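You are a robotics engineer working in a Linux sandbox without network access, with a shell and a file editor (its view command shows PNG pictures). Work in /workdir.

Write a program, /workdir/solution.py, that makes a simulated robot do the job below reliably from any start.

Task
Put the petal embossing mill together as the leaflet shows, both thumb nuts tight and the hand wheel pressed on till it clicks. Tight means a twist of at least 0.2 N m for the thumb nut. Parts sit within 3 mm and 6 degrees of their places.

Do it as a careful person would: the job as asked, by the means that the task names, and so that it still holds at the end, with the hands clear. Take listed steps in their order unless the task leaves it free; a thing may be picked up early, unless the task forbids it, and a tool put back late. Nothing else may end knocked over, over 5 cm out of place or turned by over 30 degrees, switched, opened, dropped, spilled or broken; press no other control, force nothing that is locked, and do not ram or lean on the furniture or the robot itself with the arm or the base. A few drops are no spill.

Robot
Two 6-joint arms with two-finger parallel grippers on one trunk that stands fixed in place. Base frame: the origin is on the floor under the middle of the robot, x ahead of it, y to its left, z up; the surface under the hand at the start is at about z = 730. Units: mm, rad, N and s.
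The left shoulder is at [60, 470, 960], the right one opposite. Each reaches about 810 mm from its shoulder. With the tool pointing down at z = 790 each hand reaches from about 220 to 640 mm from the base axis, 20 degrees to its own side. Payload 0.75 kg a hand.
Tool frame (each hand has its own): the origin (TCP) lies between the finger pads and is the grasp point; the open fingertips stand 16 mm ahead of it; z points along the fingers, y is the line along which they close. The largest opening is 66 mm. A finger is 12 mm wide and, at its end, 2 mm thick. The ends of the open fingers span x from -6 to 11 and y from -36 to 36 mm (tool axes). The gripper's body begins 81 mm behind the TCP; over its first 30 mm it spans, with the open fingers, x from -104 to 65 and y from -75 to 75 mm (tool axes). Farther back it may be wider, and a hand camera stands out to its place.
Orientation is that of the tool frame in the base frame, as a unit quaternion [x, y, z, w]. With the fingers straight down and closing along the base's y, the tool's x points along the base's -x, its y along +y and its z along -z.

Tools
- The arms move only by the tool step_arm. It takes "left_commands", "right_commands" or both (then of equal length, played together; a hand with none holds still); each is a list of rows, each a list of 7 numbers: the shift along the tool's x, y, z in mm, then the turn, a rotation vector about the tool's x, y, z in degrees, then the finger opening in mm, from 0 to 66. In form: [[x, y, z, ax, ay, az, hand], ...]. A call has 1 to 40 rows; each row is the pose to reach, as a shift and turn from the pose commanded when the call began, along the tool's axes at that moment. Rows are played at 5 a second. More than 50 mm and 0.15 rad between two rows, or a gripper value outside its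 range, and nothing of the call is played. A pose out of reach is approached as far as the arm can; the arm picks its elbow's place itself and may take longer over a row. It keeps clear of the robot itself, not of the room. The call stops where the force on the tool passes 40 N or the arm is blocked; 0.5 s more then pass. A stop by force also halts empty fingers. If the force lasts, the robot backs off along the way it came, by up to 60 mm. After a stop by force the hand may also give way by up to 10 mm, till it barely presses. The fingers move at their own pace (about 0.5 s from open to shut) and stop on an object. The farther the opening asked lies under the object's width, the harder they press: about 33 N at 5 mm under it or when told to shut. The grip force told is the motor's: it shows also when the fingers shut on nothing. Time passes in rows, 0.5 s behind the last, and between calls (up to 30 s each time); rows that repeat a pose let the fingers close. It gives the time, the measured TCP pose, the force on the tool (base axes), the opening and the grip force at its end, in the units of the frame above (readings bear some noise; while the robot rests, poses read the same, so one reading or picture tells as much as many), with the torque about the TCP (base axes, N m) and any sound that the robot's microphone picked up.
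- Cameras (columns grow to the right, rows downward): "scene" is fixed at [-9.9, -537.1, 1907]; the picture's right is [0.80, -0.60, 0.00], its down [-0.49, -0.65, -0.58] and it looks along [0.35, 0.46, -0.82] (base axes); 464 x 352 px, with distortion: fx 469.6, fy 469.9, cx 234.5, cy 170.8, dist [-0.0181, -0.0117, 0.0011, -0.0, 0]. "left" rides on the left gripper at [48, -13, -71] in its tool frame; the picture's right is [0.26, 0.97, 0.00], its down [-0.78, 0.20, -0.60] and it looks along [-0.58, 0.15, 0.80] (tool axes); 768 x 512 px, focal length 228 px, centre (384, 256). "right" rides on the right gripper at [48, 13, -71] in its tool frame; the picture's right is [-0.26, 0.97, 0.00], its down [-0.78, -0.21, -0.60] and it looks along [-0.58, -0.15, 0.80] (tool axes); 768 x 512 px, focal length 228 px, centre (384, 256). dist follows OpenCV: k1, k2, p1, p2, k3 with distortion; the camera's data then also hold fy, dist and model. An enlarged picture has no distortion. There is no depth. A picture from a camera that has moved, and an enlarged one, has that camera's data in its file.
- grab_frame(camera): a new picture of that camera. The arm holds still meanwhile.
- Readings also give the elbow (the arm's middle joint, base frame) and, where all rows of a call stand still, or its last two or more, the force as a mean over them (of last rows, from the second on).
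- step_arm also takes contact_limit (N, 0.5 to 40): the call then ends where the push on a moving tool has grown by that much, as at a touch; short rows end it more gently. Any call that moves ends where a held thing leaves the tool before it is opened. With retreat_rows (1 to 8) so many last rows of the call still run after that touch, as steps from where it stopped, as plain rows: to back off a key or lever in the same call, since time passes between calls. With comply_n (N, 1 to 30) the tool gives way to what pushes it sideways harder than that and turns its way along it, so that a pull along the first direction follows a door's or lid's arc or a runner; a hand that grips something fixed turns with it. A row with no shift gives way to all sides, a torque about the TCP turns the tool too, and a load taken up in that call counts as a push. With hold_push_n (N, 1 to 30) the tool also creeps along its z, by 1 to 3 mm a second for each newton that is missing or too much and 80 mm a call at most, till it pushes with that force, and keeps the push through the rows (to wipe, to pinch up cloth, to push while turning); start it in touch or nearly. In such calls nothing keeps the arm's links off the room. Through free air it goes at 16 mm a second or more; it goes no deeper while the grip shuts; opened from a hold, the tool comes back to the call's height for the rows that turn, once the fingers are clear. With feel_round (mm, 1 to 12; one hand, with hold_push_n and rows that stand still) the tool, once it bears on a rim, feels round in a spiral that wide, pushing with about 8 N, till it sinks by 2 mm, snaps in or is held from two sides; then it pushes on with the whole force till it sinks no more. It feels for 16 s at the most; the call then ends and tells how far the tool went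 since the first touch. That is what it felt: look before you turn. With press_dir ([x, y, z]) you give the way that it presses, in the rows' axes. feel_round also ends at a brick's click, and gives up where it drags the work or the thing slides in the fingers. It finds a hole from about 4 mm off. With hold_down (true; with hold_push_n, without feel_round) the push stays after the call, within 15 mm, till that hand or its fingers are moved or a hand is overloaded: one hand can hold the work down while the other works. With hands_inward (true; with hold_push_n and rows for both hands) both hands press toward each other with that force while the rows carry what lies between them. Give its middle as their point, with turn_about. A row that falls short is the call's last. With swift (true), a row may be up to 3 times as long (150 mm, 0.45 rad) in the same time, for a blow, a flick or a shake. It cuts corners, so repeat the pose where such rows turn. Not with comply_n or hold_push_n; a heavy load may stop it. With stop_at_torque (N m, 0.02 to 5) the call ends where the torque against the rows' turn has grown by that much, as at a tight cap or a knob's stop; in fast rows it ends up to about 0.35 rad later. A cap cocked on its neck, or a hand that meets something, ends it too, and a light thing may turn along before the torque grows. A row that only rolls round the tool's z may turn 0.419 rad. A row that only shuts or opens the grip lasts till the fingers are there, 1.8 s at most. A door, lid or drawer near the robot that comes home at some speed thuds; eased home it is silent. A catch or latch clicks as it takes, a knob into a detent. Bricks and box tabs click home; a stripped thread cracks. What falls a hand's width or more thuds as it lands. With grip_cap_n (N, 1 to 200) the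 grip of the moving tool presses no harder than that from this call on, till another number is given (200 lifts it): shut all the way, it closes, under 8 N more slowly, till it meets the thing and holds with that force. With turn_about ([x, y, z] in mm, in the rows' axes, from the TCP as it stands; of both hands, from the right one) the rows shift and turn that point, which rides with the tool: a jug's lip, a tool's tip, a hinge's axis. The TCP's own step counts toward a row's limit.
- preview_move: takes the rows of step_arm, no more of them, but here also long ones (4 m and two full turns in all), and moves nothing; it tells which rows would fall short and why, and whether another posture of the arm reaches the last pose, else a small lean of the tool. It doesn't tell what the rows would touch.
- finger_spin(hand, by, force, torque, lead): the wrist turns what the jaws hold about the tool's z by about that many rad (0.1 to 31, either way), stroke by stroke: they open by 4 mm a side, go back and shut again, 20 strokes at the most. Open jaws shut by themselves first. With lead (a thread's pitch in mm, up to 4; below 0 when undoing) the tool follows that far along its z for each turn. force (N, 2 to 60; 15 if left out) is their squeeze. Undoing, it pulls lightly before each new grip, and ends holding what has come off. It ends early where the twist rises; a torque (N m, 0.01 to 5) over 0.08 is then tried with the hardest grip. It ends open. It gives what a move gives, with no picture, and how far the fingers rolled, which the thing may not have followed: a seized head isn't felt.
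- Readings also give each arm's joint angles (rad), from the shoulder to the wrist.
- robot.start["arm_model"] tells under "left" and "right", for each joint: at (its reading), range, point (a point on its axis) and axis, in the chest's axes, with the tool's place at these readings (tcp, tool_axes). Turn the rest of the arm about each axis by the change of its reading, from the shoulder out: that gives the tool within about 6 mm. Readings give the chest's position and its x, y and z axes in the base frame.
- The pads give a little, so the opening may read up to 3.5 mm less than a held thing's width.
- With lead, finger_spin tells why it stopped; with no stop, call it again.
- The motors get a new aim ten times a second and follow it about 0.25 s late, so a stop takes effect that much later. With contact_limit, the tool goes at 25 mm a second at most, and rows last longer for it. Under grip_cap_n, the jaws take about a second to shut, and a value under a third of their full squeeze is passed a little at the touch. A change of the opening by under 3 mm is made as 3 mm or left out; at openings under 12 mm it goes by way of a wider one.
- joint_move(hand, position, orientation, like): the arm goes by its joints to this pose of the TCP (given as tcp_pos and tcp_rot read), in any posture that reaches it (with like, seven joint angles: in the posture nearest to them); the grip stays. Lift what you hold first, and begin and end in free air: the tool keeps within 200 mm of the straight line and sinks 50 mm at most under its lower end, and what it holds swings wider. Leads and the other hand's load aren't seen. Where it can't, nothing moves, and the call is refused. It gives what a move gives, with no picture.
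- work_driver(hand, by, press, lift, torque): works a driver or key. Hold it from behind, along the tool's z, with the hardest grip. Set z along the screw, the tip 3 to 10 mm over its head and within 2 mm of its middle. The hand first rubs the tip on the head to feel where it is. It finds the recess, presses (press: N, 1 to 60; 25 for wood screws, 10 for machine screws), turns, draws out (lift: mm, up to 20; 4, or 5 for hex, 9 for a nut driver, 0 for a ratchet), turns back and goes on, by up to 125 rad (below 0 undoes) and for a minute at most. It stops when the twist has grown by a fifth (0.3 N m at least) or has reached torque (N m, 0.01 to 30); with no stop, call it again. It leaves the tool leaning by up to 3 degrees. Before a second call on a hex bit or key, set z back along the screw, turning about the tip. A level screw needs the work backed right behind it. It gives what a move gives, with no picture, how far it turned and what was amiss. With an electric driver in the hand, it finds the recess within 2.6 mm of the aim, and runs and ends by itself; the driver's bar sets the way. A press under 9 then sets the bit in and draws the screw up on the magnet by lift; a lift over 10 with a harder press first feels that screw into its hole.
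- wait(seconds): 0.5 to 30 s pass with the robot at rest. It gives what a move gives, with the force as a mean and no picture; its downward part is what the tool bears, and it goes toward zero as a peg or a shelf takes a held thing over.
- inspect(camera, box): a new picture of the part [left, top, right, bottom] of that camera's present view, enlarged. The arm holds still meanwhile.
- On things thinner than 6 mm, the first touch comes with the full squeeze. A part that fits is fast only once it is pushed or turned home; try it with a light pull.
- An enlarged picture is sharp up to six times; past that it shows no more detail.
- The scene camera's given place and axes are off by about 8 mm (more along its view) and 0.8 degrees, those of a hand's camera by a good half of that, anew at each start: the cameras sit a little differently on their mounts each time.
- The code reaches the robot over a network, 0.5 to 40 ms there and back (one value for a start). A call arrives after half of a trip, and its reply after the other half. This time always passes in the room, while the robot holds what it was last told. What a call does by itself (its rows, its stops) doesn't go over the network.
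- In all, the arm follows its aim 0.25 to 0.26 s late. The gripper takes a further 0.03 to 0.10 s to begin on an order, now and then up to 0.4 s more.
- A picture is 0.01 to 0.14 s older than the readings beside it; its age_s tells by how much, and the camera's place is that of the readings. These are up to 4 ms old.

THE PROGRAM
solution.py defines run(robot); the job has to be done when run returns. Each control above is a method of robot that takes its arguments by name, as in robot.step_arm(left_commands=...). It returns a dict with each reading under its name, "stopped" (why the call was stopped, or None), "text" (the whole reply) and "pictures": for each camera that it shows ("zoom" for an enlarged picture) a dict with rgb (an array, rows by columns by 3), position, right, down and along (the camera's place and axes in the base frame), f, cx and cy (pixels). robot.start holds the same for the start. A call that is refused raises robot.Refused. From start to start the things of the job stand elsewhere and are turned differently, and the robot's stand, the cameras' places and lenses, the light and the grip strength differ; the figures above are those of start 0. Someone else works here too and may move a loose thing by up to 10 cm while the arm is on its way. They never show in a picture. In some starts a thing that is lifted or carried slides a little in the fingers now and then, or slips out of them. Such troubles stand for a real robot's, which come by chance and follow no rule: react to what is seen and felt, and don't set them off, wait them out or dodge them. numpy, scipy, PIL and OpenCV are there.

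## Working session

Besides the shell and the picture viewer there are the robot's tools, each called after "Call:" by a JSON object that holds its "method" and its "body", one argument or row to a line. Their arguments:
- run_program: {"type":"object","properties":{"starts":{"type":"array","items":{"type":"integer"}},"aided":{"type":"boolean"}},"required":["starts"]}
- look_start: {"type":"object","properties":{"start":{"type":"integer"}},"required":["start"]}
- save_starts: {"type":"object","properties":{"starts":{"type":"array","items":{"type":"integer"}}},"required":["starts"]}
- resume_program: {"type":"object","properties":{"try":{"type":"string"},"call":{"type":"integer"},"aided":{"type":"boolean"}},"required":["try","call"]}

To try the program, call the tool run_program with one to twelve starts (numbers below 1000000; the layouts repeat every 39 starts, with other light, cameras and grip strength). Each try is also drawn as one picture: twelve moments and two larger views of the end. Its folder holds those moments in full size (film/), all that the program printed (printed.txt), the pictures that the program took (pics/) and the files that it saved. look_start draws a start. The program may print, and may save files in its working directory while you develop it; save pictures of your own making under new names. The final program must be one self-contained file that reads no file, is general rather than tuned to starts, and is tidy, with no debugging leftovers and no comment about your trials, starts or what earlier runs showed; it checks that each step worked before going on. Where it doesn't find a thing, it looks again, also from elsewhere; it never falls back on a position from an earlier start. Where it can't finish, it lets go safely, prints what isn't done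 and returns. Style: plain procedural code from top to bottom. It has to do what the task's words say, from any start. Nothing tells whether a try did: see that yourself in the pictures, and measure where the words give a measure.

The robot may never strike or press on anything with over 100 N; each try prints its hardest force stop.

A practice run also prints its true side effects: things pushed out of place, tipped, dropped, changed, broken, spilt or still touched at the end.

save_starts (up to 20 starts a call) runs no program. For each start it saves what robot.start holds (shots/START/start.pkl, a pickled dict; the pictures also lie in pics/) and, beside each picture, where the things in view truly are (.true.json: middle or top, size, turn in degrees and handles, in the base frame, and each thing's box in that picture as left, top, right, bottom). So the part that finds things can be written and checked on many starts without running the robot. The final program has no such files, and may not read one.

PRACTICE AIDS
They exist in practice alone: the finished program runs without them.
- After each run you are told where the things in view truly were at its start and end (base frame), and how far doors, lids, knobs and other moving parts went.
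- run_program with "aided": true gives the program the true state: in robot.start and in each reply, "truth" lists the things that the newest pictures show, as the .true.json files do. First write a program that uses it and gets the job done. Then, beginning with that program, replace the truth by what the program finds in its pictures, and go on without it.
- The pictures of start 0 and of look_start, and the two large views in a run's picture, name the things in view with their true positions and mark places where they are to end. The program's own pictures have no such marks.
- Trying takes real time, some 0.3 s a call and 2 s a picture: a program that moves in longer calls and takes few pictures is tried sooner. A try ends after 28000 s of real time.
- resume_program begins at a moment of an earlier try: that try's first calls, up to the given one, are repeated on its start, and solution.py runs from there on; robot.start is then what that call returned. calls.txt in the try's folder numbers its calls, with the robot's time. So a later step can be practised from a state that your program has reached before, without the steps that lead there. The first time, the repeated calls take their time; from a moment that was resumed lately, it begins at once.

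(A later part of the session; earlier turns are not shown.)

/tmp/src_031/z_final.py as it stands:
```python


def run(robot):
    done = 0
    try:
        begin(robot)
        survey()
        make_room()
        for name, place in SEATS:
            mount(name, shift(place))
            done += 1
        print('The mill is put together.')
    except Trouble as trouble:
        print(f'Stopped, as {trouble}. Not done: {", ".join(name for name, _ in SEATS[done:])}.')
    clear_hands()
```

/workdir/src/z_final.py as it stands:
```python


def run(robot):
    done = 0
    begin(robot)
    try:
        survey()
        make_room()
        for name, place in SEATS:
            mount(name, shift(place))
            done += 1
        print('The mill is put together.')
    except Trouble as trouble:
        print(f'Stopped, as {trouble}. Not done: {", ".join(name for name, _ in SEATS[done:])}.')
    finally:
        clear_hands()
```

```bash
cd /workdir; cat build_final.sh; ./build_final.sh /tmp/final.py; wc /tmp/final.py; sed -n 1,420p /tmp/final.py
```

```text
#!/bin/bash
cd /workdir/src; cat [a-h]_*.py z_final.py | grep -v '#D$' | python -c "
import sys,re
s=sys.stdin.read()
s=re.sub(r'except Trouble as trouble:\n(\s+)(continue|recover\(\)|troubles)',r'except Trouble:\n\1\2',s)
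open('${1:-/workdir/solution.py}','w').write(s)"
python -m py_compile ${1:-/workdir/solution.py} && wc -l ${1:-/workdir/solution.py}
2114 /tmp/final.py
  2114  14011 101857 /tmp/final.py
"""Assembles the petal embossing mill with two arms, guided by the hand cameras.

Every part has an edge model that is fitted to the pictures. The frame serves as the
calibration target for the arms, a grasp search finds a way from where a part lies to
its seat, and the last millimetres are steered by seeing part and frame in one picture.
Mill coordinates: origin on the board under the rollers, x away from the feed socket,
y along the rollers away from the hand wheel. Units: mm, rad, N.
"""
from types import SimpleNamespace as Record

import cv2
import numpy as np
from scipy.spatial import ConvexHull
from scipy.spatial.transform import Rotation

DEG = np.pi / 180
X, Y, Z = np.eye(3)


class Trouble(Exception):
    """A step did not go as planned."""


# ---------------------------------------------------------------- poses

def unit(v):
    return np.asarray(v, float) / np.linalg.norm(v, axis=-1, keepdims=True)


def turn(v):
    """Rotation matrices from rotation vectors."""
    v = np.asarray(v, float)
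    return Rotation.from_rotvec(v.reshape(-1, 3)).as_matrix().reshape(v.shape + (3,))


def rotvec(R):
    return Rotation.from_matrix(R[..., :3, :3].reshape(-1, 3, 3)).as_rotvec().reshape(R.shape[:-2] + (3,))


def pose(R=np.eye(3), p=np.zeros(3)):
    T = np.zeros(np.broadcast_shapes(np.shape(R)[:-2], np.shape(p)[:-1]) + (4, 4))
    T[..., :3, :3], T[..., :3, 3], T[..., 3, 3] = R, p, 1
    return T


def shift(p):
    return pose(p=p)


def spin(v):
    return pose(turn(v))


def inv(T):
    R = T[..., :3, :3].swapaxes(-1, -2)
    return pose(R, -(R @ T[..., :3, 3:])[..., 0])


def carry(T, points):
    return np.asarray(points, float) @ T[..., :3, :3].swapaxes(-1, -2) + T[..., None, :3, 3]


def nudge(T, d, centre):
    """T turned by d[3:] about a centre and shifted by d[:3]."""
    R = turn(d[3:])
    return pose(R, centre - R @ centre + d[:3]) @ T


def gap(A, B):
    """The shift and turn that lead from pose A to pose B, in the axes they are given in."""
    return np.r_[B[:3, 3] - A[:3, 3], rotvec(B[:3, :3] @ A[:3, :3].T)]


def between(A, B, s):
    d, s = gap(A, B), np.asarray(s, float)[..., None]
    return pose(turn(s * d[3:]) @ A[:3, :3], A[:3, 3] + s * d[:3])


def arc(T, centre, angle):
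    """Poses that take T round an upright axis through centre, at most six degrees apart."""
    return shift(centre) @ spin(np.outer(np.linspace(0, angle, int(abs(angle) / (6 * DEG)) + 2), Z)) @ shift(-centre) @ T


def align(a, b):
    """The shortest turn from direction a to direction b."""
    c = np.cross(a, b)
    return turn(c / (np.linalg.norm(c) + 1e-12) * np.arctan2(np.linalg.norm(c), a @ b))


def pointing(yaw, tilt=0.0, roll=0.0):
    """Tool axes with the fingers down, leaning by tilt toward the compass direction yaw."""
    return turn(np.multiply.outer(yaw, Z)) @ turn(np.multiply.outer(np.pi - tilt, Y)) @ turn(np.multiply.outer(roll, Z))


# ---------------------------------------------------------------- arm kinematics

SIDE = {'left': 1, 'right': -1}
UPPER, FORE, HAND, KINK = 305.9, 300.0, 199.7, 0.1974
LIMIT_LOW = np.array([-3.03, -1.79, 0.3, -3.03, 0.04, -3.04])
LIMIT_HIGH = np.array([3.03, 1.215, 3.08, 3.03, 2.18, 3.04])
JOINT_LOW = LIMIT_LOW + [0.1, 0.1, 0.22, 0.1, 0.15, 0.1]
JOINT_HIGH = LIMIT_HIGH - [0.1, 0.03, 0.1, 0.1, 0.08, 0.1]
CAMERA_MOUNT = {'left': pose(turn(np.array([-31.16, -23.98, 72.4]) * DEG), [48.0, -12.6, -70.8]),
                'right': pose(turn(np.array([-25.69, -33.39, 100.79]) * DEG), [48.0, 12.9, -70.6])}


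def shoulder(h):
    return np.array([60.0, 470.0 * SIDE[h], 960.0])


def links(h, q):
    """Joint axes, elbow, wrist and tool pose for joint angles q."""
    s, q = SIDE[h], np.moveaxis(np.asarray(q, float), -1, 0)[..., None]
    waist = turn(-s * q[0] * Z)
    upper = waist @ turn((q[1] + KINK) * Y)
    fore = upper @ turn((q[2] - KINK) * Y) @ turn(-s * q[3] * Z)
    tool = fore @ turn(q[4] * Y) @ turn(-s * q[5] * Z)
    elbow = shoulder(h) + UPPER * upper[..., 2]
    wrist = elbow + FORE * fore[..., 2]
    axes = np.stack([-s * waist[..., 2], waist[..., 1], waist[..., 1], -s * fore[..., 2], fore[..., 1], -s * tool[..., 2]], -2)
    return axes, elbow, wrist, pose(tool, wrist + HAND * tool[..., 2])


def forward(h, q):
    return links(h, q)[3]


def lever_arms(h, q):
    """How the tool's position changes with each joint."""
    axes, elbow, wrist, T = links(h, q)
    return np.cross(axes, T[:3, 3] - np.array([shoulder(h), shoulder(h), elbow, elbow, wrist, wrist])).T


def backward(h, T):
    """Joint angles for tool poses; out of reach, the elbow comes out straight."""
    s = SIDE[h]
    w = T[..., :3, 3] - HAND * T[..., :3, 2] - shoulder(h)
    bend = np.arccos(np.clip(((w * w).sum(-1) - UPPER ** 2 - FORE ** 2) / (2 * UPPER * FORE), -1, 1))
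    azimuth = np.arctan2(w[..., 1], w[..., 0])
    lean = np.arctan2(np.hypot(w[..., 0], w[..., 1]), w[..., 2]) - np.arctan2(FORE * np.sin(bend), UPPER + FORE * np.cos(bend))
    M = turn(np.multiply.outer(-lean - bend, Y)) @ turn(np.multiply.outer(-azimuth, Z)) @ T[..., :3, :3]
    return np.stack([-s * azimuth, lean - KINK, bend + KINK, -s * np.arctan2(M[..., 1, 2], M[..., 0, 2]),
                     np.arccos(np.clip(M[..., 2, 2], -1, 1)), -s * np.arctan2(M[..., 2, 1], -M[..., 2, 0])], -1)


def weight_torques(h, q, load=0.0):
    """Torques (N m) that the arm's weight and a load (kg) put on the joints."""
    axes, elbow, wrist, T = links(h, q)
    base = shoulder(h) + 0 * elbow
    pivots = np.stack([base, base, elbow, elbow, wrist, wrist], -2)
    masses = [(0.8, (base + elbow) / 2, 2), (0.9, (elbow + wrist) / 2, 3), (1.0, wrist + 80 * T[..., :3, 2], 6), (load, T[..., :3, 3], 6)]
    return sum(-0.00981 * m * np.cross(axes, at[..., None, :] - pivots)[..., 2] * (np.arange(6) < n) for m, at, n in masses)


# ---------------------------------------------------------------- shapes, built from convex pieces

def box(x0, x1, y0, y1, z0, z1):
    return np.array([[x, y, z] for x in (x0, x1) for y in (y0, y1) for z in (z0, z1)], float)


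def ring(r, z, n=32, x=0.0, y=0.0):
    a = np.arange(n) * 2 * np.pi / n
    return np.c_[x + r * np.cos(a), y + r * np.sin(a), np.full(n, float(z))]


def lathe(profile, n=32, x=0.0, y=0.0):
    return np.vstack([ring(r, z, n, x, y) for r, z in profile])


def prism(outline, axis, a, b):
    return np.vstack([np.insert(np.array(outline, float), axis, v, axis=1) for v in (a, b)])


def along_y(points):
    return points[:, [0, 2, 1]]


def distance(model, points):
    """How far points lie outside a shape; below zero inside it."""
    return np.maximum.reduceat(points @ model.planes[:, :3].T + model.planes[:, 3], model.first, axis=1).min(1)


def solid(pieces):
    planes = [np.unique(ConvexHull(P).equations.round(5), axis=0) for P in pieces]
    corners = np.vstack(pieces)
    low, high = corners.min(0), corners.max(0)
    return Record(pieces=pieces, planes=np.vstack(planes), first=np.cumsum([0] + [len(p) for p in planes[:-1]]),
                  corners=corners, low=low, high=high, centre=(low + high) / 2,
                  radius=np.linalg.norm(corners - (low + high) / 2, axis=1).max())


def shape(pieces, holes=(), step=1.5):
    """A solid with samples along its edges. Shallow edges count only where they form the outline."""
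    model, rows = solid(pieces), []
    for P in pieces:
        hull = ConvexHull(P)
        for i, neighbours in enumerate(hull.neighbors):
            for corner, j in enumerate(neighbours):
                n1, n2 = hull.equations[i, :3], hull.equations[j, :3]
                a, b = P[np.delete(hull.simplices[i], corner)]
                length = np.linalg.norm(b - a)
                if j > i and n1 @ n2 < 0.9999 and length > 0.3:
                    n = max(1, round(length / step))
                    rest = np.r_[(b - a) / length, n1, n2, n1 @ n2 > np.cos(20 * DEG), length / n]
                    rows.append(np.c_[a + np.outer((np.arange(n) + 0.5) / n, b - a), np.tile(rest, (n, 1))])
    E = np.vstack(rows)
    u, v = E[:, 6:9], np.cross(E[:, 3:6], E[:, 6:9])
    inside = sum(distance(model, E[:, :3] + 0.12 * (np.cos(a) * u + np.sin(a) * v)) < 0
                 for a in (np.arange(24) + 0.5) * np.pi / 12)
    E = E[(inside < 23) & ((inside != 12) | (E[:, 12] > 0))]
    for rim, normal in holes:
        chord = rim - np.roll(rim, 1, 0)
        rest = np.tile(np.r_[normal, normal, 0], (len(rim), 1))
        E = np.vstack([E, np.c_[rim - chord / 2, unit(chord), rest, np.linalg.norm(chord, axis=1)]])
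    model.at, model.tangent, model.n1, model.n2 = E[:, :3], E[:, 3:6], E[:, 6:9], E[:, 9:12]
    model.shallow, model.length = E[:, 12] > 0, E[:, 13]
    model.skin = model.at[np.unique(np.round(model.at / 6), axis=0, return_index=True)[1]]
    return model


CHEEK_Y, STUD_X = 62.1, 19.0
BASE_TOP, CHEEK_TOP, BRIDGE_TOP, THREAD_TOP, STUD_TOP = 15.7, 116.1, 124.1, 130.0, 135.0


def frame_shape():
    arc = np.arange(0, 91, 15) * DEG
    corner = np.array([[np.cos(u) * np.cos(v), np.sin(u) * np.cos(v), np.sin(v)] for u in arc[::6] for v in arc])
    pieces = [np.vstack([[-14, 0, 7.85] + s * ([61.4, 73.4, 5.25] + 2.6 * corner) for s in box(-1, 1, -1, 1, -1, 1)])]
    for s in (1, -1):
        y0, y1 = s * (CHEEK_Y - 6), s * (CHEEK_Y + 6)
        pieces.append(box(-28, 28, y0, y1, BASE_TOP, 52.9))
        for u in (1, -1):
            pieces.append(box(u * 5.4, u * 28, y0, y1, 52.9, 64.4))
            pieces.append(np.vstack([box(u * 10.05, u * 28, y0, y1, 64.4, 113),
                                     box(u * 12, u * 28, y0 + s * 1.45, y1 - s * 1.45, CHEEK_TOP, CHEEK_TOP)]))
        pieces.append(lathe([(2.9, CHEEK_TOP), (2.9, STUD_TOP - 0.8), (2.1, STUD_TOP)], 24, s * STUD_X, s * CHEEK_Y))
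        wall = np.array([[0, BASE_TOP], [0, 59.9], [-0.2, 59.9], [-4.06, 57.7], [-4.06, BASE_TOP]])
        pieces.append(prism((wall + [8.35, 0]) * [s, 1] - [56.2, 0], 1, -14.45, 14.45))
        pieces.append(prism((wall + [14.45, 0]) * [s, 1], 0, -64.55, -47.85))
    return shape(pieces, step=2)


def block_shape(height, notch=None):
    pieces = [prism([[s * 9.55, 0], [s * 9.55, height], [s * 6.4, height], [s * 6.4, 1.4], [s * 7.6, 0]], 0, u * 9.55, u * 14.1)
              for s in (1, -1) for u in (1, -1)]
    pieces.append(prism([[u * x, z] for u in (1, -1) for x, z in ((8.3, 0), (9.55, 1.4), (9.55, notch or height))], 1, -9.55, 9.55))
    if notch:
        pieces += [prism([[u * 9.55, notch], [u * 5.38, notch], [u * 5.38, height - 1.6], [u * 6.8, height], [u * 9.55, height]],
                         1, -9.55, 9.55) for u in (1, -1)]
    return shape(pieces, step=1)


def roller_shape(radius, bevel, collar, long_end=None):
    pieces = [lathe([(radius - bevel, -35), (radius, -35 + bevel), (radius, 35 - bevel), (radius - bevel, 35)], 36)]
    for s, end in ((1, 73), (-1, long_end or 73)):
        pieces.append(lathe([(8, s * 35), (8, s * (collar - 0.5)), (7.5, s * collar)], 24))
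        pieces.append(lathe([(5, s * collar), (5, s * (end - 1)), (4, s * end)], 24))
    if long_end:
        pieces.append(lathe([(7, -74), (7, -77)], 24))
    return shape([along_y(P) for P in pieces], step=2)


def nut_shape():
    return shape([lathe([(12.8, 5), (13.27, 5.45), (13.27, 14.55), (12.8, 15)]), lathe([(7, 0), (7, 5)])],
                 [(ring(3.33, 15, 24), Z), (ring(3.33, 0, 24), -Z)], step=1)


def wheel_shape():
    return shape([along_y(lathe([(24.6, -31.3), (27.6, -28.8), (27.6, -17.9), (25.6, -15.9)], 48)),
                  along_y(lathe([(11, -15.9), (11, -0.8), (10.2, 0)]))], [(along_y(ring(6.8, 0, 24)), Y)])


def feed_shape():
    return shape([box(-25, 25, -29, 29, 30.7, 34.9), box(-4.15, 4.15, -10, 10, 0, 30.7)]
                 + [box(-25, 25, s * 26.75, s * 29, 34.9, 44) for s in (1, -1)])


def bridge_shape():
    return shape([box(-28, 28, -76, 76, 0, 8)],
                 [(ring(4, z, 24, s * STUD_X, s * CHEEK_Y), n) for s in (1, -1) for z, n in ((8, Z), (0, -Z))], step=2)


# ---------------------------------------------------------------- the gripper, in tool axes

PAD = np.array([3.5, 0, 9.0])
FINGER = [np.array([[-0.7, 0, 14.1], [9.3, 0, 14.4], [-0.7, 1.6, 14.1], [9.3, 1.6, 14.4],
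                    [-20, 5.4, -40], [19.9, 5.4, -40], [-20, 25.8, -40], [19.9, 25.8, -40]]),
          box(-21, 31, 5.4, 27, -81, -40)]
BODY = [box(-22, 32, -75, 75, -112, -81), box(36, 67, -30, 30, -92, -62), box(-108, -58, -24, 24, -135, -94),
        box(-60, 36, -30, 30, -200, -108)]


def finger_shape(opening, pieces=1):
    return shape([(P + [0, opening / 2 - 0.1, 0]) * [1, s, 1] for s in (1, -1) for P in FINGER[:pieces]], step=1.2)


def gripper(opening, body_pieces):
    return solid([(P + [0, opening / 2, 0]) * [1, s, 1] for s in (1, -1) for P in FINGER] + BODY[:body_pieces])


def surface(corners, step):
    """Points spread over a piece whose eight corners are given as two rectangles."""
    counts = [int(np.ceil(np.abs(corners[k::2 * k] - corners[::2 * k]).max() / step)) + 1 for k in (4, 2, 1)]
    grid = np.stack(np.meshgrid(*[np.linspace(0, 1, n) for n in counts]), -1).reshape(-1, 3)
    grid = grid[((grid == 0) | (grid == 1)).any(1)]
    weights = np.prod([np.where(box(0, 1, 0, 1, 0, 1)[:, k], grid[:, k:k + 1], 1 - grid[:, k:k + 1]) for k in range(3)], 0)
    return weights @ corners


def finger_slice(z0, z1):
    ends = [FINGER[0][:4] + (FINGER[0][4:] - FINGER[0][:4]) * (14.2 - z) / 54.2 for z in (z0, z1)]
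    return np.vstack(ends)


FINGER_SKIN = np.vstack([surface(finger_slice(15.5, -8), 4), surface(finger_slice(-13, -40), 9), surface(FINGER[1], 14)])
BODY_SKIN = np.vstack([surface(P, 21) for P in BODY])


def hand_skin(opening):
    """Points on the hand, and the room that each of them should have to spare."""
    finger = FINGER_SKIN + [0, opening / 2, 0]
    points = np.vstack([finger, finger * [1, -1, 1], BODY_SKIN])
    return points, np.interp(points[:, 2], [-85, -40, 0], [7, 2.5, 0])


# ---------------------------------------------------------------- the parts

def turns_about(axis, n):
    return spin(np.outer(np.arange(n) * 2 * np.pi / n, axis))


def grasps(model, pinches):
    """Tool poses in the part's axes for pinches (point, closing axis, width, cost), from all sides.

    A pinch of endless cost serves only to fetch a part that is hemmed in.
    """
    poses, widths, costs = [], [], []
    for point, axis, width, cost in pinches:
        for way in (axis, -axis):
            across = np.roll(axis, 1)
            G = pose(np.c_[np.cross(way, across), way, across], point) @ turns_about(Y, 48) @ shift(-PAD)
            points, spare = hand_skin(width + 5)
            room = (distance(model, carry(G, points).reshape(-1, 3)).reshape(len(G), -1) - spare).min(1)
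            G = G[room > 1]
            poses.append(G)
            widths += [width] * len(G)
            costs += [cost] * len(G)
    return np.concatenate(poses), np.array(widths), np.array(costs, float)


def resting(model, downs):
    """Poses in which the part lies on the plane z = 0, one for each face nearest to the given directions."""
    faces = ConvexHull(model.corners).equations
    chosen = [faces[np.argmax(faces[:, :3] @ unit(d))] for d in downs]
    poses = [pose(align(f[:3] + 1e-7 * X, -Z), [0, 0, -f[3]]) for f in chosen]
    return np.array([shift(-carry(T, [model.centre])[0] * [1, 1, 0]) @ T for T in poses])


def kind(name, model, colours, same, downs, pinches, entry, gate, axis=0 * X, steady=1, way=-Z, lifted=0.0, mass=0.03,
         twin=None, crisp=1.0, snap=0.0):
    """What is known of a part: its looks, the turns that leave it the same, how it lies and how it is held.

    It goes into its seat along way: entry mm before the seat it is still clear of the mill, and from gate mm
    on it must be in line. A round part has an axis. So many of its rests are steady enough to lay it down in.
    On its holder it lies lifted mm high. Turned end over end about the point twin, it looks almost the same.
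    crisp tells how well its edges show. Its last snap mm go only under a firm push.
    """
    G, widths, costs = grasps(model, pinches)
    return Record(name=name, model=model, colours=colours, same=same, rests=resting(model, downs), grasps=G, widths=widths,
                  costs=costs, entry=entry, gate=gate, axis=axis, steady=steady, way=way, lifted=lifted, mass=mass, crisp=crisp,
                  snap=snap, twins=[] if twin is None else [nudge(np.eye(4), np.r_[0, 0, 0, np.pi * X], np.array(twin))])


def part_kinds():
    half = turns_about(Z, 2)
    round_y = turns_about(Y, 24)
    roller_pinches = [([0, y, 0], X, 33.2, abs(y) / 12) for y in (0, -12, 12)]
    sides = [-Z, Y, X, Z]
    kinds = [
        kind('rubber roller', roller_shape(16.7, 1, 55, 92), ('dark', 'pale'), round_y, [-Z], roller_pinches, 66, 17, Y,
             lifted=7, mass=0.15, twin=[0, 0, 0]),
        kind('bearing block', block_shape(33, 22.4), ('pale',), half, sides,
             [([0, 0, 16], Y, 19.1, 0), ([0, 0, 17], X, 28.2, 0.6)]
             + [pinch for s in (1, -1) for pinch in (([0, 7.5 * s, 23], X, 28.2, 0.8), ([0, 7 * s, 16.5], Z, 33, 1.5))], 50, 53, steady=3, twin=[0, 0, 16.5]),
        kind('brass roller', roller_shape(16.4, 0.3, 51.7), ('gold', 'pale'), np.concatenate([round_y, half[1] @ round_y]),
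             [-Z], roller_pinches, 30, 15, Y, lifted=7, mass=0.3),
        kind('pressure block', block_shape(16), ('red',), half, sides,
             [([0, 0, 11.5], Y, 19.1, 0), ([0, 0, 8], Y, 19.1, 0.8), ([0, 0, 8], Z, 16, 1)]
             + [([0, y, 9], X, 28.2, 1.2) for y in (-7.5, 7.5)], 17, 20, steady=3, twin=[0, 0, 8]),
        kind('bridge plate', bridge_shape(), ('pale',), half, [-Z],
             [([0, y, z], X, 56, (y / 18) ** 2 + cost) for y in (0, -15, 15, -32, 32) for z, cost in ((4.5, 0), (7.5, 2), (9.3, 5))],
             19, 23, lifted=10, mass=0.15),
        kind('thumb nut', nut_shape(), ('gold',), turns_about(Z, 24), [-Z, Z, X], [([0, 0, 10.5], Y, 26.4, 0)], 6, 9, Z,
             steady=3, mass=0.05, twin=[0, 0, 10], crisp=0.8),
        kind('hand wheel', wheel_shape(), ('dark',), round_y, [-Y, -Z, Y - 0.9 * Z],
             [([0, -23.6, 0], X, 54.4, 0)], 17, 20, Y, way=Y, lifted=7, mass=0.08, crisp=0.78, snap=3.5),
        kind('feed table', feed_shape(), ('pale',), half, [-Z, X - 0.7 * Z, Y - 0.7 * Z, Z],
             [([x, 0, 37.5], Y, 58, abs(x) / 20) for x in (0, -10)] + [([0, 0, 34.5], X, 50, 0.8)]
             + [([16, y, 44.6], Y, 2.3, np.inf) for y in (-27.9, 27.9)], 20, 24, mass=0.08)]
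    return {k.name: k for k in kinds}


SEATS = [('rubber roller', [0, 0, 57.9]),
         ('bearing block', [0, CHEEK_Y, 66.4]), ('bearing block', [0, -CHEEK_Y, 66.4]),
         ('brass roller', [0, 0, 93.8]),
         ('pressure block', [0, CHEEK_Y, 99.4]), ('pressure block', [0, -CHEEK_Y, 99.4]),
         ('bridge plate', [0, 0, CHEEK_TOP]),
         ('thumb nut', [STUD_X, CHEEK_Y, THREAD_TOP]), ('thumb nut', [-STUD_X, -CHEEK_Y, THREAD_TOP]),
         ('hand wheel', [0, -76, 58.8]),
         ('feed table', [-56.2, 0, 40.0])]


# ---------------------------------------------------------------- fitting shapes to pictures

def view(picture, camera):
    smooth = cv2.GaussianBlur(np.sqrt(picture['rgb'].astype(np.float32) + 8) * 16, (0, 0), 0.8)
    return Record(rgb=picture['rgb'], smooth=smooth, size=np.array(smooth.shape[1::-1]), f=picture['f'],
                  c=np.array([picture['cx'], picture['cy']]) - 0.5, camera=camera, eye=camera[:3, 3], maps={})
```

```bash
cd /workdir; sed -n 420,900p /tmp/final.py
```

```text
def project(V, points):
    x = (points - V.eye) @ V.camera[:3, :3]
    return V.f * x[:, :2] / np.maximum(x[:, 2:], 1) + V.c, x


def on_plane(V, pixels, z):
    """Where the rays through pixels meet a level plane."""
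    rays = np.c_[(np.reshape(pixels, (-1, 2)) - V.c) / V.f, np.ones(np.size(pixels) // 2)] @ V.camera[:3, :3].T
    return V.eye + rays * (z - V.eye[2]) / np.minimum(rays[:, 2:], -1e-3)


def hidden(model, T, eye, points, grow):
    """Which points a shape hides from the eye."""
    eye, points = carry(inv(T), [eye])[0], carry(inv(T), points)
    rays = unit(points - eye)
    near = np.flatnonzero(np.linalg.norm(np.cross(rays, model.centre - eye), axis=1) < model.radius + 3)
    normals, offsets = model.planes[:, :3], model.planes[:, 3] - grow
    a, b = points[near] @ normals.T + offsets, normals @ eye + offsets
    t = a / (a - b + 1e-9)
    enter = np.maximum.reduceat(np.where(a > 0, np.where(b > 0, 2, t), 0), model.first, axis=1)
    leave = np.minimum.reduceat(np.where((b > 0) & (a <= 0), t, 1), model.first, axis=1)
    result = np.zeros(len(points), bool)
    result[near] = (enter < leave).any(1)
    return result


def visible(V, model, T, others, most=1200):
    """The edge samples of a shape that should show in a view. others lists the (shape, pose) that may hide them."""
    to_eye = carry(inv(T), [V.eye])[0] - model.at
    a, b = (to_eye * model.n1).sum(1), (to_eye * model.n2).sum(1)
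    points = carry(T, model.at)
    pixels, x = project(V, points)
    i = np.flatnonzero(np.where(model.shallow, a * b < 0, np.maximum(a, b) > 0) & (x[:, 2] > 15)
                       & (pixels > 3).all(1) & (pixels < V.size - 4).all(1))
    i = i[::len(i) // most + 1]
    for other, U, grow in [(model, T, -0.05)] + [(m, U, 0.7) for m, U in others]:
        i = i[~hidden(other, U, V.eye, points[i], grow)]
    return i


def traces(V, model, T, i):
    """Edge samples in space and in the picture, with their normals and lengths there."""
    points = carry(T, model.at[i])
    pixels, x = project(V, points)
    along = project(V, points + 0.1 * model.tangent[i] @ T[:3, :3].T)[0] - pixels
    length = np.linalg.norm(along, axis=1) + 1e-9
    return points, x, pixels, along[:, ::-1] * [-1, 1] / length[:, None], 10 * length * model.length[i]


def edges_across(V, pixels, normals, reach):
    """Offsets and strengths of the picture's edges along each normal."""
    s = np.arange(-reach - 1, reach + 2)
    grids = [(pixels + k * normals[:, ::-1] * [1, -1])[:, None] + s[:, None] * normals[:, None] for k in (-1.5, 0, 1.5)]
    profile = sum(cv2.remap(V.smooth, g.astype(np.float32), None, cv2.INTER_LINEAR, borderMode=cv2.BORDER_REPLICATE) for g in grids) / 3
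    slope = np.linalg.norm(profile[:, 2:] - profile[:, :-2], axis=2) / 2
    before, here, after = slope[:, :-2], slope[:, 1:-1], slope[:, 2:]
    peak = (here >= before) & (here > after)
    where = s[2:-2] + np.where(peak, 0.5 * (before - after) / np.minimum(before - 2 * here + after, -1e-6), 0)
    return where, peak * here ** 2 / (here ** 2 + 16) * np.clip(here - 1, 0, 1)


def belief(T, shifts, turns, axes=np.eye(3)):
    """A pose with its uncertainty: mm and degrees along the given axes."""
    weights = [axes * np.broadcast_to(sd, 3) ** -2.0 @ axes.T for sd in (np.array(shifts, float), np.array(turns) * DEG)]
    return Record(T=T, weight=np.block([[weights[0], np.zeros((3, 3))], [np.zeros((3, 3)), weights[1]]]))


def refine(views, model, T, prior, others, widths=(6, 4, 2.5, 1.5, 1.2)):
    """Pull a shape's edges onto those of the pictures. The score is the share of edges found;
    the evidence also grows with their number.
    """
    for width in widths:
        centre, rows = carry(T, [model.centre])[0], []
        for V in views:
            i = visible(V, model, T, others)
            if len(i) > 5:
                points, x, pixels, n, length = traces(V, model, T, i)
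                g = (V.f / x[:, 2:] * np.c_[n, -(n * x[:, :2]).sum(1) / x[:, 2]]) @ V.camera[:3, :3].T
                rows.append((np.c_[g, np.cross(points - centre, g)], length, *edges_across(V, pixels, n, int(3 * width + 2))))
        if not rows:
            return Record(T=T, score=0.0, evidence=0.0, weight=prior.weight)
        J, length, where, strength = map(np.concatenate, zip(*rows))
        drift, d = gap(prior.T @ shift(model.centre), T @ shift(model.centre)), np.zeros(6)
        for _ in range(6):
            match = strength * np.exp(-(where - (J @ d)[:, None]) ** 2 / (2 * width ** 2))
            total = match.sum(1)
            k = np.minimum(length, 8) / 8 * total / (total + 0.15) * 0.3 / width ** 2
            weight = J.T @ (k[:, None] * J) + prior.weight
            d = np.linalg.solve(weight, J.T @ (k * (match * where).sum(1) / (total + 1e-9)) - prior.weight @ drift)
        T = nudge(T, d, centre)
    return Record(T=T, score=match.max(1) @ length / length.sum(), evidence=(match.max(1) - 0.4) @ length, weight=weight)


def edge_maps(V, scale):
    """Edge strength for twelve directions, in a reduced picture."""
    if scale not in V.maps:
        small = cv2.resize(V.smooth, None, fx=1 / scale, fy=1 / scale, interpolation=cv2.INTER_AREA)
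        gx, gy = cv2.Sobel(small, -1, 1, 0) / 8, cv2.Sobel(small, -1, 0, 1) / 8
        xx, yy, xy = (gx * gx).sum(2), (gy * gy).sum(2), (gx * gy).sum(2)
        angle, strength = np.arctan2(2 * xy, xx - yy), (xx + yy) / (xx + yy + 25)
        maps = [strength * np.maximum(np.cos(angle - k * np.pi / 6), 0) ** 2 for k in range(12)]
        V.maps[scale] = np.array([np.pad(cv2.GaussianBlur(m, (0, 0), 0.9), 1) for m in maps], np.float32)
    return V.maps[scale]


def sweep(V, model, poses, reach, others, keep=3):
    """Slide each pose over the picture by up to reach mm; gives the poses that match best."""
    found, scale = [], None
    for T in poses:
        i = visible(V, model, T, others, 350)
        if len(i) < 12:
            continue
        points, x, pixels, n, length = traces(V, model, T, i)
        middle = x.mean(0)
        scale = scale or int(np.clip(round(max(reach, 6) * V.f / middle[2] / 11), 1, 8))
        maps, steps = edge_maps(V, scale), min(int(reach * V.f / middle[2] / scale) + 1, 20)
        s = np.arange(-steps, steps + 1)
        j = np.searchsorted(np.cumsum(length), np.linspace(0, length.sum(), 150, endpoint=False))
        direction = np.round(np.arctan2(n[j, 1], n[j, 0]) * 12 / np.pi).astype(int) % 12
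        u, v = np.round((pixels[j] + 0.5) / scale + 0.5).astype(int).T[:, :, None, None]
        votes = maps[direction[:, None, None], np.clip(v + s[:, None], 0, maps.shape[1] - 1),
                     np.clip(u + s, 0, maps.shape[2] - 1)].mean(0)
        for row, column in np.argwhere((votes == cv2.dilate(votes, np.ones((5, 5)))) & (votes > 0.88 * votes.max()))[:3]:
            ray = unit(middle / middle[2] + np.array([s[column], s[row], 0]) * scale / V.f)
            found.append((votes[row, column], shift(V.camera[:3, :3] @ (ray * np.linalg.norm(middle) - middle)) @ T))
    return [T for _, T in sorted(found, key=lambda f: -f[0])[:keep]]


def silhouette(V, shapes, grow=0):
    mask = np.zeros(V.size[::-1], np.uint8)
    for model, T in shapes:
        for P in model.pieces:
            pixels, x = project(V, carry(T, P))
            if (x[:, 2] > 1).sum() > 2 and x[:, 2].min() > -25:
                cv2.fillConvexPoly(mask, cv2.convexHull(np.clip(pixels, -9000, 9000).round().astype(np.int32)), 1)
    return (cv2.dilate(mask, np.ones((2 * grow + 1,) * 2)) if grow else mask) > 0


def chroma(rgb):
    light = np.log(cv2.GaussianBlur(rgb.astype(np.float32), (0, 0), 0.8) + 6)
    return np.dstack([light[..., 0] - light[..., 1], light[..., 2] - light[..., 1], light.max(2)])


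def board_tint(rgb, otherwise):
    tint = chroma(rgb)[::3, ::3]
    purple = (tint[..., 1] > 0.08) & (np.abs(tint[..., 0] - 0.15) < 0.25) & (tint[..., 2] > 4)
    return np.median(tint[purple], 0) if purple.mean() > 0.03 else otherwise


def colours(V):
    """Masks of the colours that matter, judged against the purple of the board."""
    if 'colours' not in V.maps:
        red, blue, light = np.moveaxis(chroma(V.rgb) - board_tint(V.rgb, V.tint), 2, 0)
        grey = (red + 0.2 * blue < -0.075) & (red > -0.3) & (blue < -0.16) & (blue > -0.55)
        gold = (red < 0.45) & ((blue < -1.02) | ((blue < -0.7) & (red < 0)))
        n, glare = cv2.connectedComponents(cv2.dilate((V.rgb.min(2) > 225).astype(np.uint8), np.ones((5, 5))))
        gold |= (glare > 0) & (np.bincount(glare[gold], minlength=n) > 2 * np.sqrt(np.bincount(glare.ravel(), minlength=n)))[glare]
        V.maps['colours'] = dict(
            teal=red < -0.35, red=(red > 0.45) & (blue > -0.9), gold=gold, pale=grey & (light > -0.45),
            dark=(light < -0.5) & (np.abs(red + 0.05) < 0.2) & (blue > -0.5) & (grey | (light < -0.8)),
            wood=(blue < -0.42) & (red > 0.03) & (red < 0.45) & ~gold, board=(blue > -0.13) & (np.abs(red) < 0.15) & (light > -0.8))
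    return V.maps['colours']


def coverage(V, model, T, names, others):
    """How much of a shape's outline has its colours, how much of a rim round it has them too, and how much is in view."""
    whole = silhouette(V, [(model, T)])
    depth = np.linalg.norm(carry(T, [model.centre])[0] - V.eye)
    probes = carry(T, model.centre + 0.9 * (model.skin[::len(model.skin) // 40 + 1] - model.centre))
    clear = ~silhouette(V, [(m, U) for m, U in others if hidden(m, U, V.eye, probes, 0).any()], 2)
    mask = np.any([colours(V)[n] for n in names], 0)
    rim = cv2.dilate(whole.astype(np.uint8), np.ones((2 * int(3 * V.f / depth) + 3,) * 2)).astype(bool) & ~whole & clear
    inside = whole & clear
    return mask[inside].sum() / (inside.sum() + 1), mask[rim].sum() / (rim.sum() + 1), inside.sum() / (whole.sum() + 1)


# ---------------------------------------------------------------- what the robot knows

W = Record()
TABLE_Z, BOARD_THICKNESS, WIDE_OPEN = 730.0, 9.0, 66.0
STAND = solid([box(-300, 182, -640, 640, 780, 836)] + [lathe([(85, 836), (70, 1000)], 8, 60, 470 * s) for s in (1, -1)])


def camera_pose(h, q, offsets):
    return forward(h, q + offsets[:6]) @ pose(turn(offsets[9:]), offsets[6:9]) @ W.arms[h].mount


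def offsets_of(h, state=None):
    """The calibration of an arm: six joint offsets, then the shift and turn of its hand."""
    return (W.state if state is None else state)[:12] if h == 'left' else (W.state if state is None else state)[12:24]


def frame_pose(state=None):
    state = W.state if state is None else state
    return pose(turn(state[27] * Z), state[24:27])


def tool_pose(h, q=None):
    offsets = offsets_of(h)
    return forward(h, (W.arms[h].q if q is None else q) + offsets[:6]) @ pose(turn(offsets[9:]), offsets[6:9])


def joints_for(h, T):
    offsets = offsets_of(h)
    return backward(h, T @ inv(pose(turn(offsets[9:]), offsets[6:9]))) - offsets[:6]


def in_reach(q):
    return ((q > JOINT_LOW) & (q < JOINT_HIGH)).all(-1)


def seated_shapes():
    return [(t.kind.model, frame_pose() @ t.seat) for t in W.things if t.seat is not None]


def loose_shapes(skip=None):
    return [(t.kind.model, t.T) for t in W.things if t.seat is None and t is not skip and not any(t is a.held for a in W.arms.values())]


def mill_shapes():
    return [(W.frame, frame_pose())] + seated_shapes() if W.frame_known else []


def obstacles(skip=None):
    return W.fixed + W.holders + mill_shapes() + loose_shapes(skip)


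def clearance(points, spare, shapes, far=25.0):
    """For each row of points, the least room to the shapes, up to far."""
    room = np.full(len(points), far)
    spare = np.broadcast_to(spare, points.shape[1])
    row_low, row_high = points.min(1), points.max(1)
    for model, T in shapes:
        corners = carry(T, box(*np.c_[model.low, model.high].ravel()))
        low, high = corners.min(0) - far, corners.max(0) + far
        rows = np.flatnonzero(((row_high > low) & (row_low < high)).all(1))
        r, c = np.nonzero(((points[rows] > low) & (points[rows] < high)).all(2))
        for k in range(0, len(r), 20000):
            i, j = rows[r[k:k + 20000]], c[k:k + 20000]
            np.minimum.at(room, i, distance(model, carry(inv(T), points[i, j])) - spare[j])
    return room


def hand_room(h, q, opening, shapes):
    """The room that hand and forearm have in the postures q. The thin studs are tested against the hand's body."""
    points, spare = hand_skin(opening)
    _, elbow, wrist, _ = links(h, q + offsets_of(h)[:6])
    T = tool_pose(h, q)
    forearm = wrist[:, None] + np.linspace(0, 0.5, 5)[:, None] * (elbow - wrist)[:, None] - 38 * Z
    room = clearance(np.concatenate([carry(T, points), forearm], 1), np.r_[spare, np.full(5, 15)], shapes)
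    if any(model is W.frame for model, _ in shapes):
        studs = carry(inv(T) @ frame_pose(), np.array([[s * STUD_X, s * CHEEK_Y, STUD_TOP - 3] for s in (1, -1)]))
        room = np.minimum(room, distance(gripper(opening, 4), studs.reshape(-1, 3)).reshape(-1, 2).min(1) - 6)
    return room


def free_room(h, q, opening, shapes):
    """The room that the hand has together with what it holds."""
    arm = W.arms[h]
    room = hand_room(h, q, opening, shapes)
    if arm.held:
        room = np.minimum(room, clearance(carry(tool_pose(h, q) @ arm.grip, arm.held.kind.model.skin), 0, shapes))
    return room


# ---------------------------------------------------------------- moving

DROOP = np.array([0, -0.17, -0.04, -1.0, -0.8, 0]) * DEG
FRICTION = np.array([0.11, 0.6, 0.31, 0.15, 0.07, 0.13]) * DEG
FRICTION_BY_LOAD = np.array([0, 0.066, 0, 0, 0, 0]) * DEG
RUN_UP = np.array([0.2, 0.7, 0.5, 0.3, 0.5, 0.3]) * DEG
SOFTNESS = np.array([0.38, 0.15, 0.12, 1.0, 0.57, 4.0]) * DEG


def take_in(reply):
    """Note the readings of a reply. The coarse joint angles are sharpened by the tool's position."""
    for h, arm in W.arms.items():
        q = np.delete(reply[h + '_joint angles'], 2)
        J = lever_arms(h, q)
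        arm.q = q + J.T @ np.linalg.solve(J @ J.T + 350 ** 2 * np.eye(3), reply[h + '_tcp_pos'] - forward(h, q)[:3, 3])
        arm.opening, arm.force, arm.torque = reply[h + '_opening'], np.array(reply[h + '_ft_force']), np.array(reply[h + '_wrist_torque'])
    W.heard += str(reply.get('heard') or '')
    return reply


def lead(h, q, way):
    """How far the aim must lie from q for the soft joints to stop there when they come from the given sides."""
    arm = W.arms[h]
    torques = weight_torques(h, q, arm.held.kind.mass if arm.held else 0.0)
    return DROOP * torques + way * (FRICTION + FRICTION_BY_LOAD * np.abs(torques)) + np.where(way > 0, *arm.trim)


def command(h, aim):
    """Send the joints to an aim. This is the more exact way to move, and it leaves the aim known."""
    T = forward(h, aim)
    try:
        reply = W.robot.joint_move(hand=h, position=T[:3, 3].tolist(), like=np.insert(aim, 2, 0).tolist(),
                                   orientation=Rotation.from_matrix(T[:3, :3]).as_quat().tolist())
    except W.robot.Refused as refusal:
        raise Trouble(f'the {h} arm cannot move so: {refusal}')
    W.arms[h].aim = aim
    return take_in(reply)


def anchor(h):
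    """Let the arm rest where it stands."""
    arm = W.arms[h]
    arm.goal = arm.q
    command(h, arm.q + (lead(h, arm.q, np.ones(6)) + lead(h, arm.q, -np.ones(6))) / 2)


def has_slipped(arm):
    return arm.held is not None and arm.opening < arm.width - 6


def check_stop(h, reply):
    """Any stop is a trouble, but for one at a torque that was asked for. So is a part that has left the fingers."""
    arm = W.arms[h]
    if reply['stopped']:
        anchor(h)
        if 'torque grew' not in reply['stopped']:
            raise Trouble(f'the {h} arm was stopped: {reply["stopped"]}')
    if has_slipped(arm):
        raise Trouble(f'the {arm.held.kind.name} has slipped')


def step(h, q, way, learn=0.0):
    """A short move to the posture q, each joint going the given way. The allowance learns this share of the miss."""
    arm = W.arms[h]
    arm.goal, arm.way = q, way
    check_stop(h, command(h, q + lead(h, q, way)))
    J = lever_arms(h, q) * FRICTION ** 0.5
    miss = 0.25 * (q - arm.q) + 0.75 * FRICTION ** 0.5 * (np.linalg.pinv(J) @ lever_arms(h, q) @ (q - arm.q))
    arm.trim = np.clip(arm.trim + learn * np.clip(miss, -0.6 * DEG, 0.6 * DEG) * np.array([way > 0, way < 0]), -0.9 * DEG, 0.9 * DEG)


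def drive(h, path, **options):
    """Take the arm through the postures of path, one a row, making up for droop and friction."""
    arm = W.arms[h]
    aims, last, moved = [arm.aim], arm.q, np.zeros(6, bool)
    for q in path:
        going = np.abs(q - last) > 0.02 * DEG
        arm.way, last, moved = np.where(going, np.sign(q - last), arm.way), np.where(going, q, last), moved | going
        aim = np.where(moved, last + lead(h, last, arm.way), arm.aim)
        row = gap(forward(h, aims[-1]), forward(h, aim))
        n = int(max(np.linalg.norm(row[:3]) / 46, np.linalg.norm(row[3:]) / 0.14)) + 1
        aims += list(np.linspace(aims[-1], aim, n + 1)[1:])
    for k in range(1, len(aims), 40):
        steps = inv(forward(h, arm.aim)) @ forward(h, np.array(aims[k:k + 40]))
        rows = np.c_[steps[:, :3, 3], rotvec(steps) / DEG, np.full(len(steps), arm.fingers)]
        try:
            reply = take_in(W.robot.step_arm(**{h + '_commands': rows.tolist()}, **options))
        except W.robot.Refused as refusal:
            raise Trouble(f'the {h} arm cannot move so: {refusal}')
        arm.aim, arm.goal = aims[k:k + 40][-1], last
        check_stop(h, reply)
        if reply['stopped']:
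            break
    return reply


def path_length(h, q):
    T = forward(h, q)
    turns = np.linalg.norm(rotvec(inv(T[:-1]) @ T[1:]), axis=1)
    steps = np.max([np.linalg.norm(np.diff(T[:, :3, 3], axis=0), axis=1), 270 * turns, 200 * np.abs(np.diff(q, axis=0)).max(1)], 0)
    return np.r_[0, np.cumsum(steps)]


def follow(h, q, speed, **options):
    """Go along a finely spaced path at up to speed mm a row, starting and ending gently."""
    s, marks = path_length(h, q), [0.0]
    while marks[-1] < s[-1]:
        marks.append(marks[-1] + min(speed, 1.2 + 1.5 * marks[-1], 8 + 0.8 * (s[-1] - marks[-1])))
    marks = s[-1] * (1 - np.array(marks[-2::-1] or [0]) / (marks[-1] + 1e-9))
    return drive(h, np.array([np.interp(marks, s, joint) for joint in q.T]).T, **options)


def line(h, A, B, n=15):
    """Postures along a straight line between two tool poses."""
    q = joints_for(h, between(A, B, np.linspace(0, 1, n)))
    if not ((q > LIMIT_LOW) & (q < LIMIT_HIGH))[1:].all() or np.abs(np.diff(q, axis=0)).max() > 0.5:
        raise Trouble(f'the {h} arm cannot reach there')
    return q


def glide(h, T, speed=12, **options):
    return follow(h, line(h, tool_pose(h), T), speed, **options)


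def arrive(h, T, way, within):
    """Bring the tool to within so many mm of the line through T along way, with every joint ready to go on along it."""
    if np.linalg.norm(gap(tool_pose(h), T)[:3]) > 16:
        glide(h, shift(-6 * way) @ T)
    q, beyond = line(h, T, shift(8 * way) @ T, 2)
    sides = np.where(beyond >= q, 1, -1)
    for attempt in range(6):
        run_up = q - sides * RUN_UP
        back = np.where(np.abs(run_up - W.arms[h].q) > 0.1 * DEG, np.sign(run_up - W.arms[h].q), -sides)
        step(h, run_up, back, 0.6 * (attempt > 0))
        step(h, q, sides, 0.6 if attempt > 1 else 0.9)
        miss = gap(tool_pose(h), T)
        if np.linalg.norm(np.cross(miss[:3], way)) < within * (1 + attempt / 7) and abs(miss[:3] @ way) < 1 + within:
            break


def advance(h, offset):
    """Go on from the last goal by a short offset, steering back to the line. Gives how far the tool then lags behind."""
    arm, along = W.arms[h], unit(offset)
    start = tool_pose(h, arm.goal)
    end, aside = shift(offset) @ start, np.cross(along, np.cross(gap(tool_pose(h), start)[:3], along))
    before, q = line(h, shift(-along) @ end, end, 2)
    way = np.where(np.abs(q - before) > 0.02 * DEG, np.sign(q - before), arm.way)
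    steered = joints_for(h, shift(0.7 * np.clip(aside, -1.2, 1.2)) @ end)
    aim = arm.aim + steered - arm.goal + lead(h, q, way) - lead(h, arm.goal, arm.way)
    arm.goal, arm.way = q, way
    check_stop(h, command(h, aim))
    return gap(tool_pose(h), end)[:3] @ along


def bear(h, T, force, motion):
    """Let the tool, held up at T, bear on with a force, every joint ready to go on along motion."""
    arm = W.arms[h]
    arm.goal, beyond = line(h, T, shift(motion) @ T, 2)
    arm.way = np.where(beyond >= arm.goal, 1, -1)
    check_stop(h, command(h, arm.goal + lead(h, arm.goal, arm.way) + SOFTNESS * (force @ lever_arms(h, arm.goal)) / 1000))


def set_fingers(h, opening, **options):
    W.arms[h].fingers = float(np.clip(opening, 0, WIDE_OPEN))
    return drive(h, [W.arms[h].q] * 2, **options)


def route(h, goal):
    """A path to the posture goal that keeps clear of everything known, lifted no higher than need be."""
    start, opening = W.arms[h].q, max(W.arms[h].opening, W.arms[h].fingers)

    def lifted(q, height):
        raised = np.clip(joints_for(h, shift(height * Z) @ tool_pose(h, q)), JOINT_LOW, JOINT_HIGH)
        return raised if np.abs(raised - q).max() < 1.2 else q - [0, height / 500, 0, 0, 0, 0]

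    heights = (0, 35, 80, 140, 220)
    ways = [[start, lifted(start, a), lifted((start + goal) / 2, m), lifted(goal, b), goal]
            for a in heights for b in heights for m in {(a + b) / 2, max(a, b) + 70}]
    paths = [np.vstack([np.linspace(p, q, int(np.abs(q - p).max() / 0.03) + 1, endpoint=False) for p, q in zip(w, w[1:])] + [goal])
             for w in ways]
    shapes = obstacles() + W.leaflet + W.unseen
    ends, best = free_room(h, np.array([start, goal]), opening, shapes), (-np.inf, None)
    for path, s in sorted(((p, path_length(h, p)) for p in paths), key=lambda c: c[1][-1]):
        need = np.minimum(18, np.minimum(ends[0] + 0.15 * s, ends[1] + 0.15 * (s[-1] - s)) - 1.5)
        margin = (free_room(h, path, opening, shapes) - need).min()
        if margin > best[0]:
            best = margin, path
        if margin > 0:
            break
    if best[0] < -5:
        raise Trouble(f'the {h} arm has no free way')
    return best[1]


def home(h):
    return joints_for(h, pose(pointing(0.0, 0.2), [340, 445 * SIDE[h], 1010]))


def travel(h, goal, alone=True):
    """Take the arm to a posture. The other arm gets out of the way first, unless it has work there."""
    other = W.arms[h].other
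    if alone and np.abs(W.arms[other].q - home(other)).max() > 0.2:
        follow(other, route(other, home(other)), 40)
    if np.abs(goal - W.arms[h].q).max() > 0.003:
        follow(h, route(h, goal), 30 if W.arms[h].held else 40)


# ---------------------------------------------------------------- looking

BLOB_AREAS = {'rubber roller': (600, 3300), 'hand wheel': (700, 3300), 'brass roller': (700, 3300), 'bridge plate': (2500, 11000),
              'feed table': (700, 5000), 'thumb nut': (90, 800), 'pressure block': (100, 1200), 'bearing block': (170, 1800)}


def place_view(V):
    V.camera = camera_pose(V.hand, V.q, offsets_of(V.hand))
```

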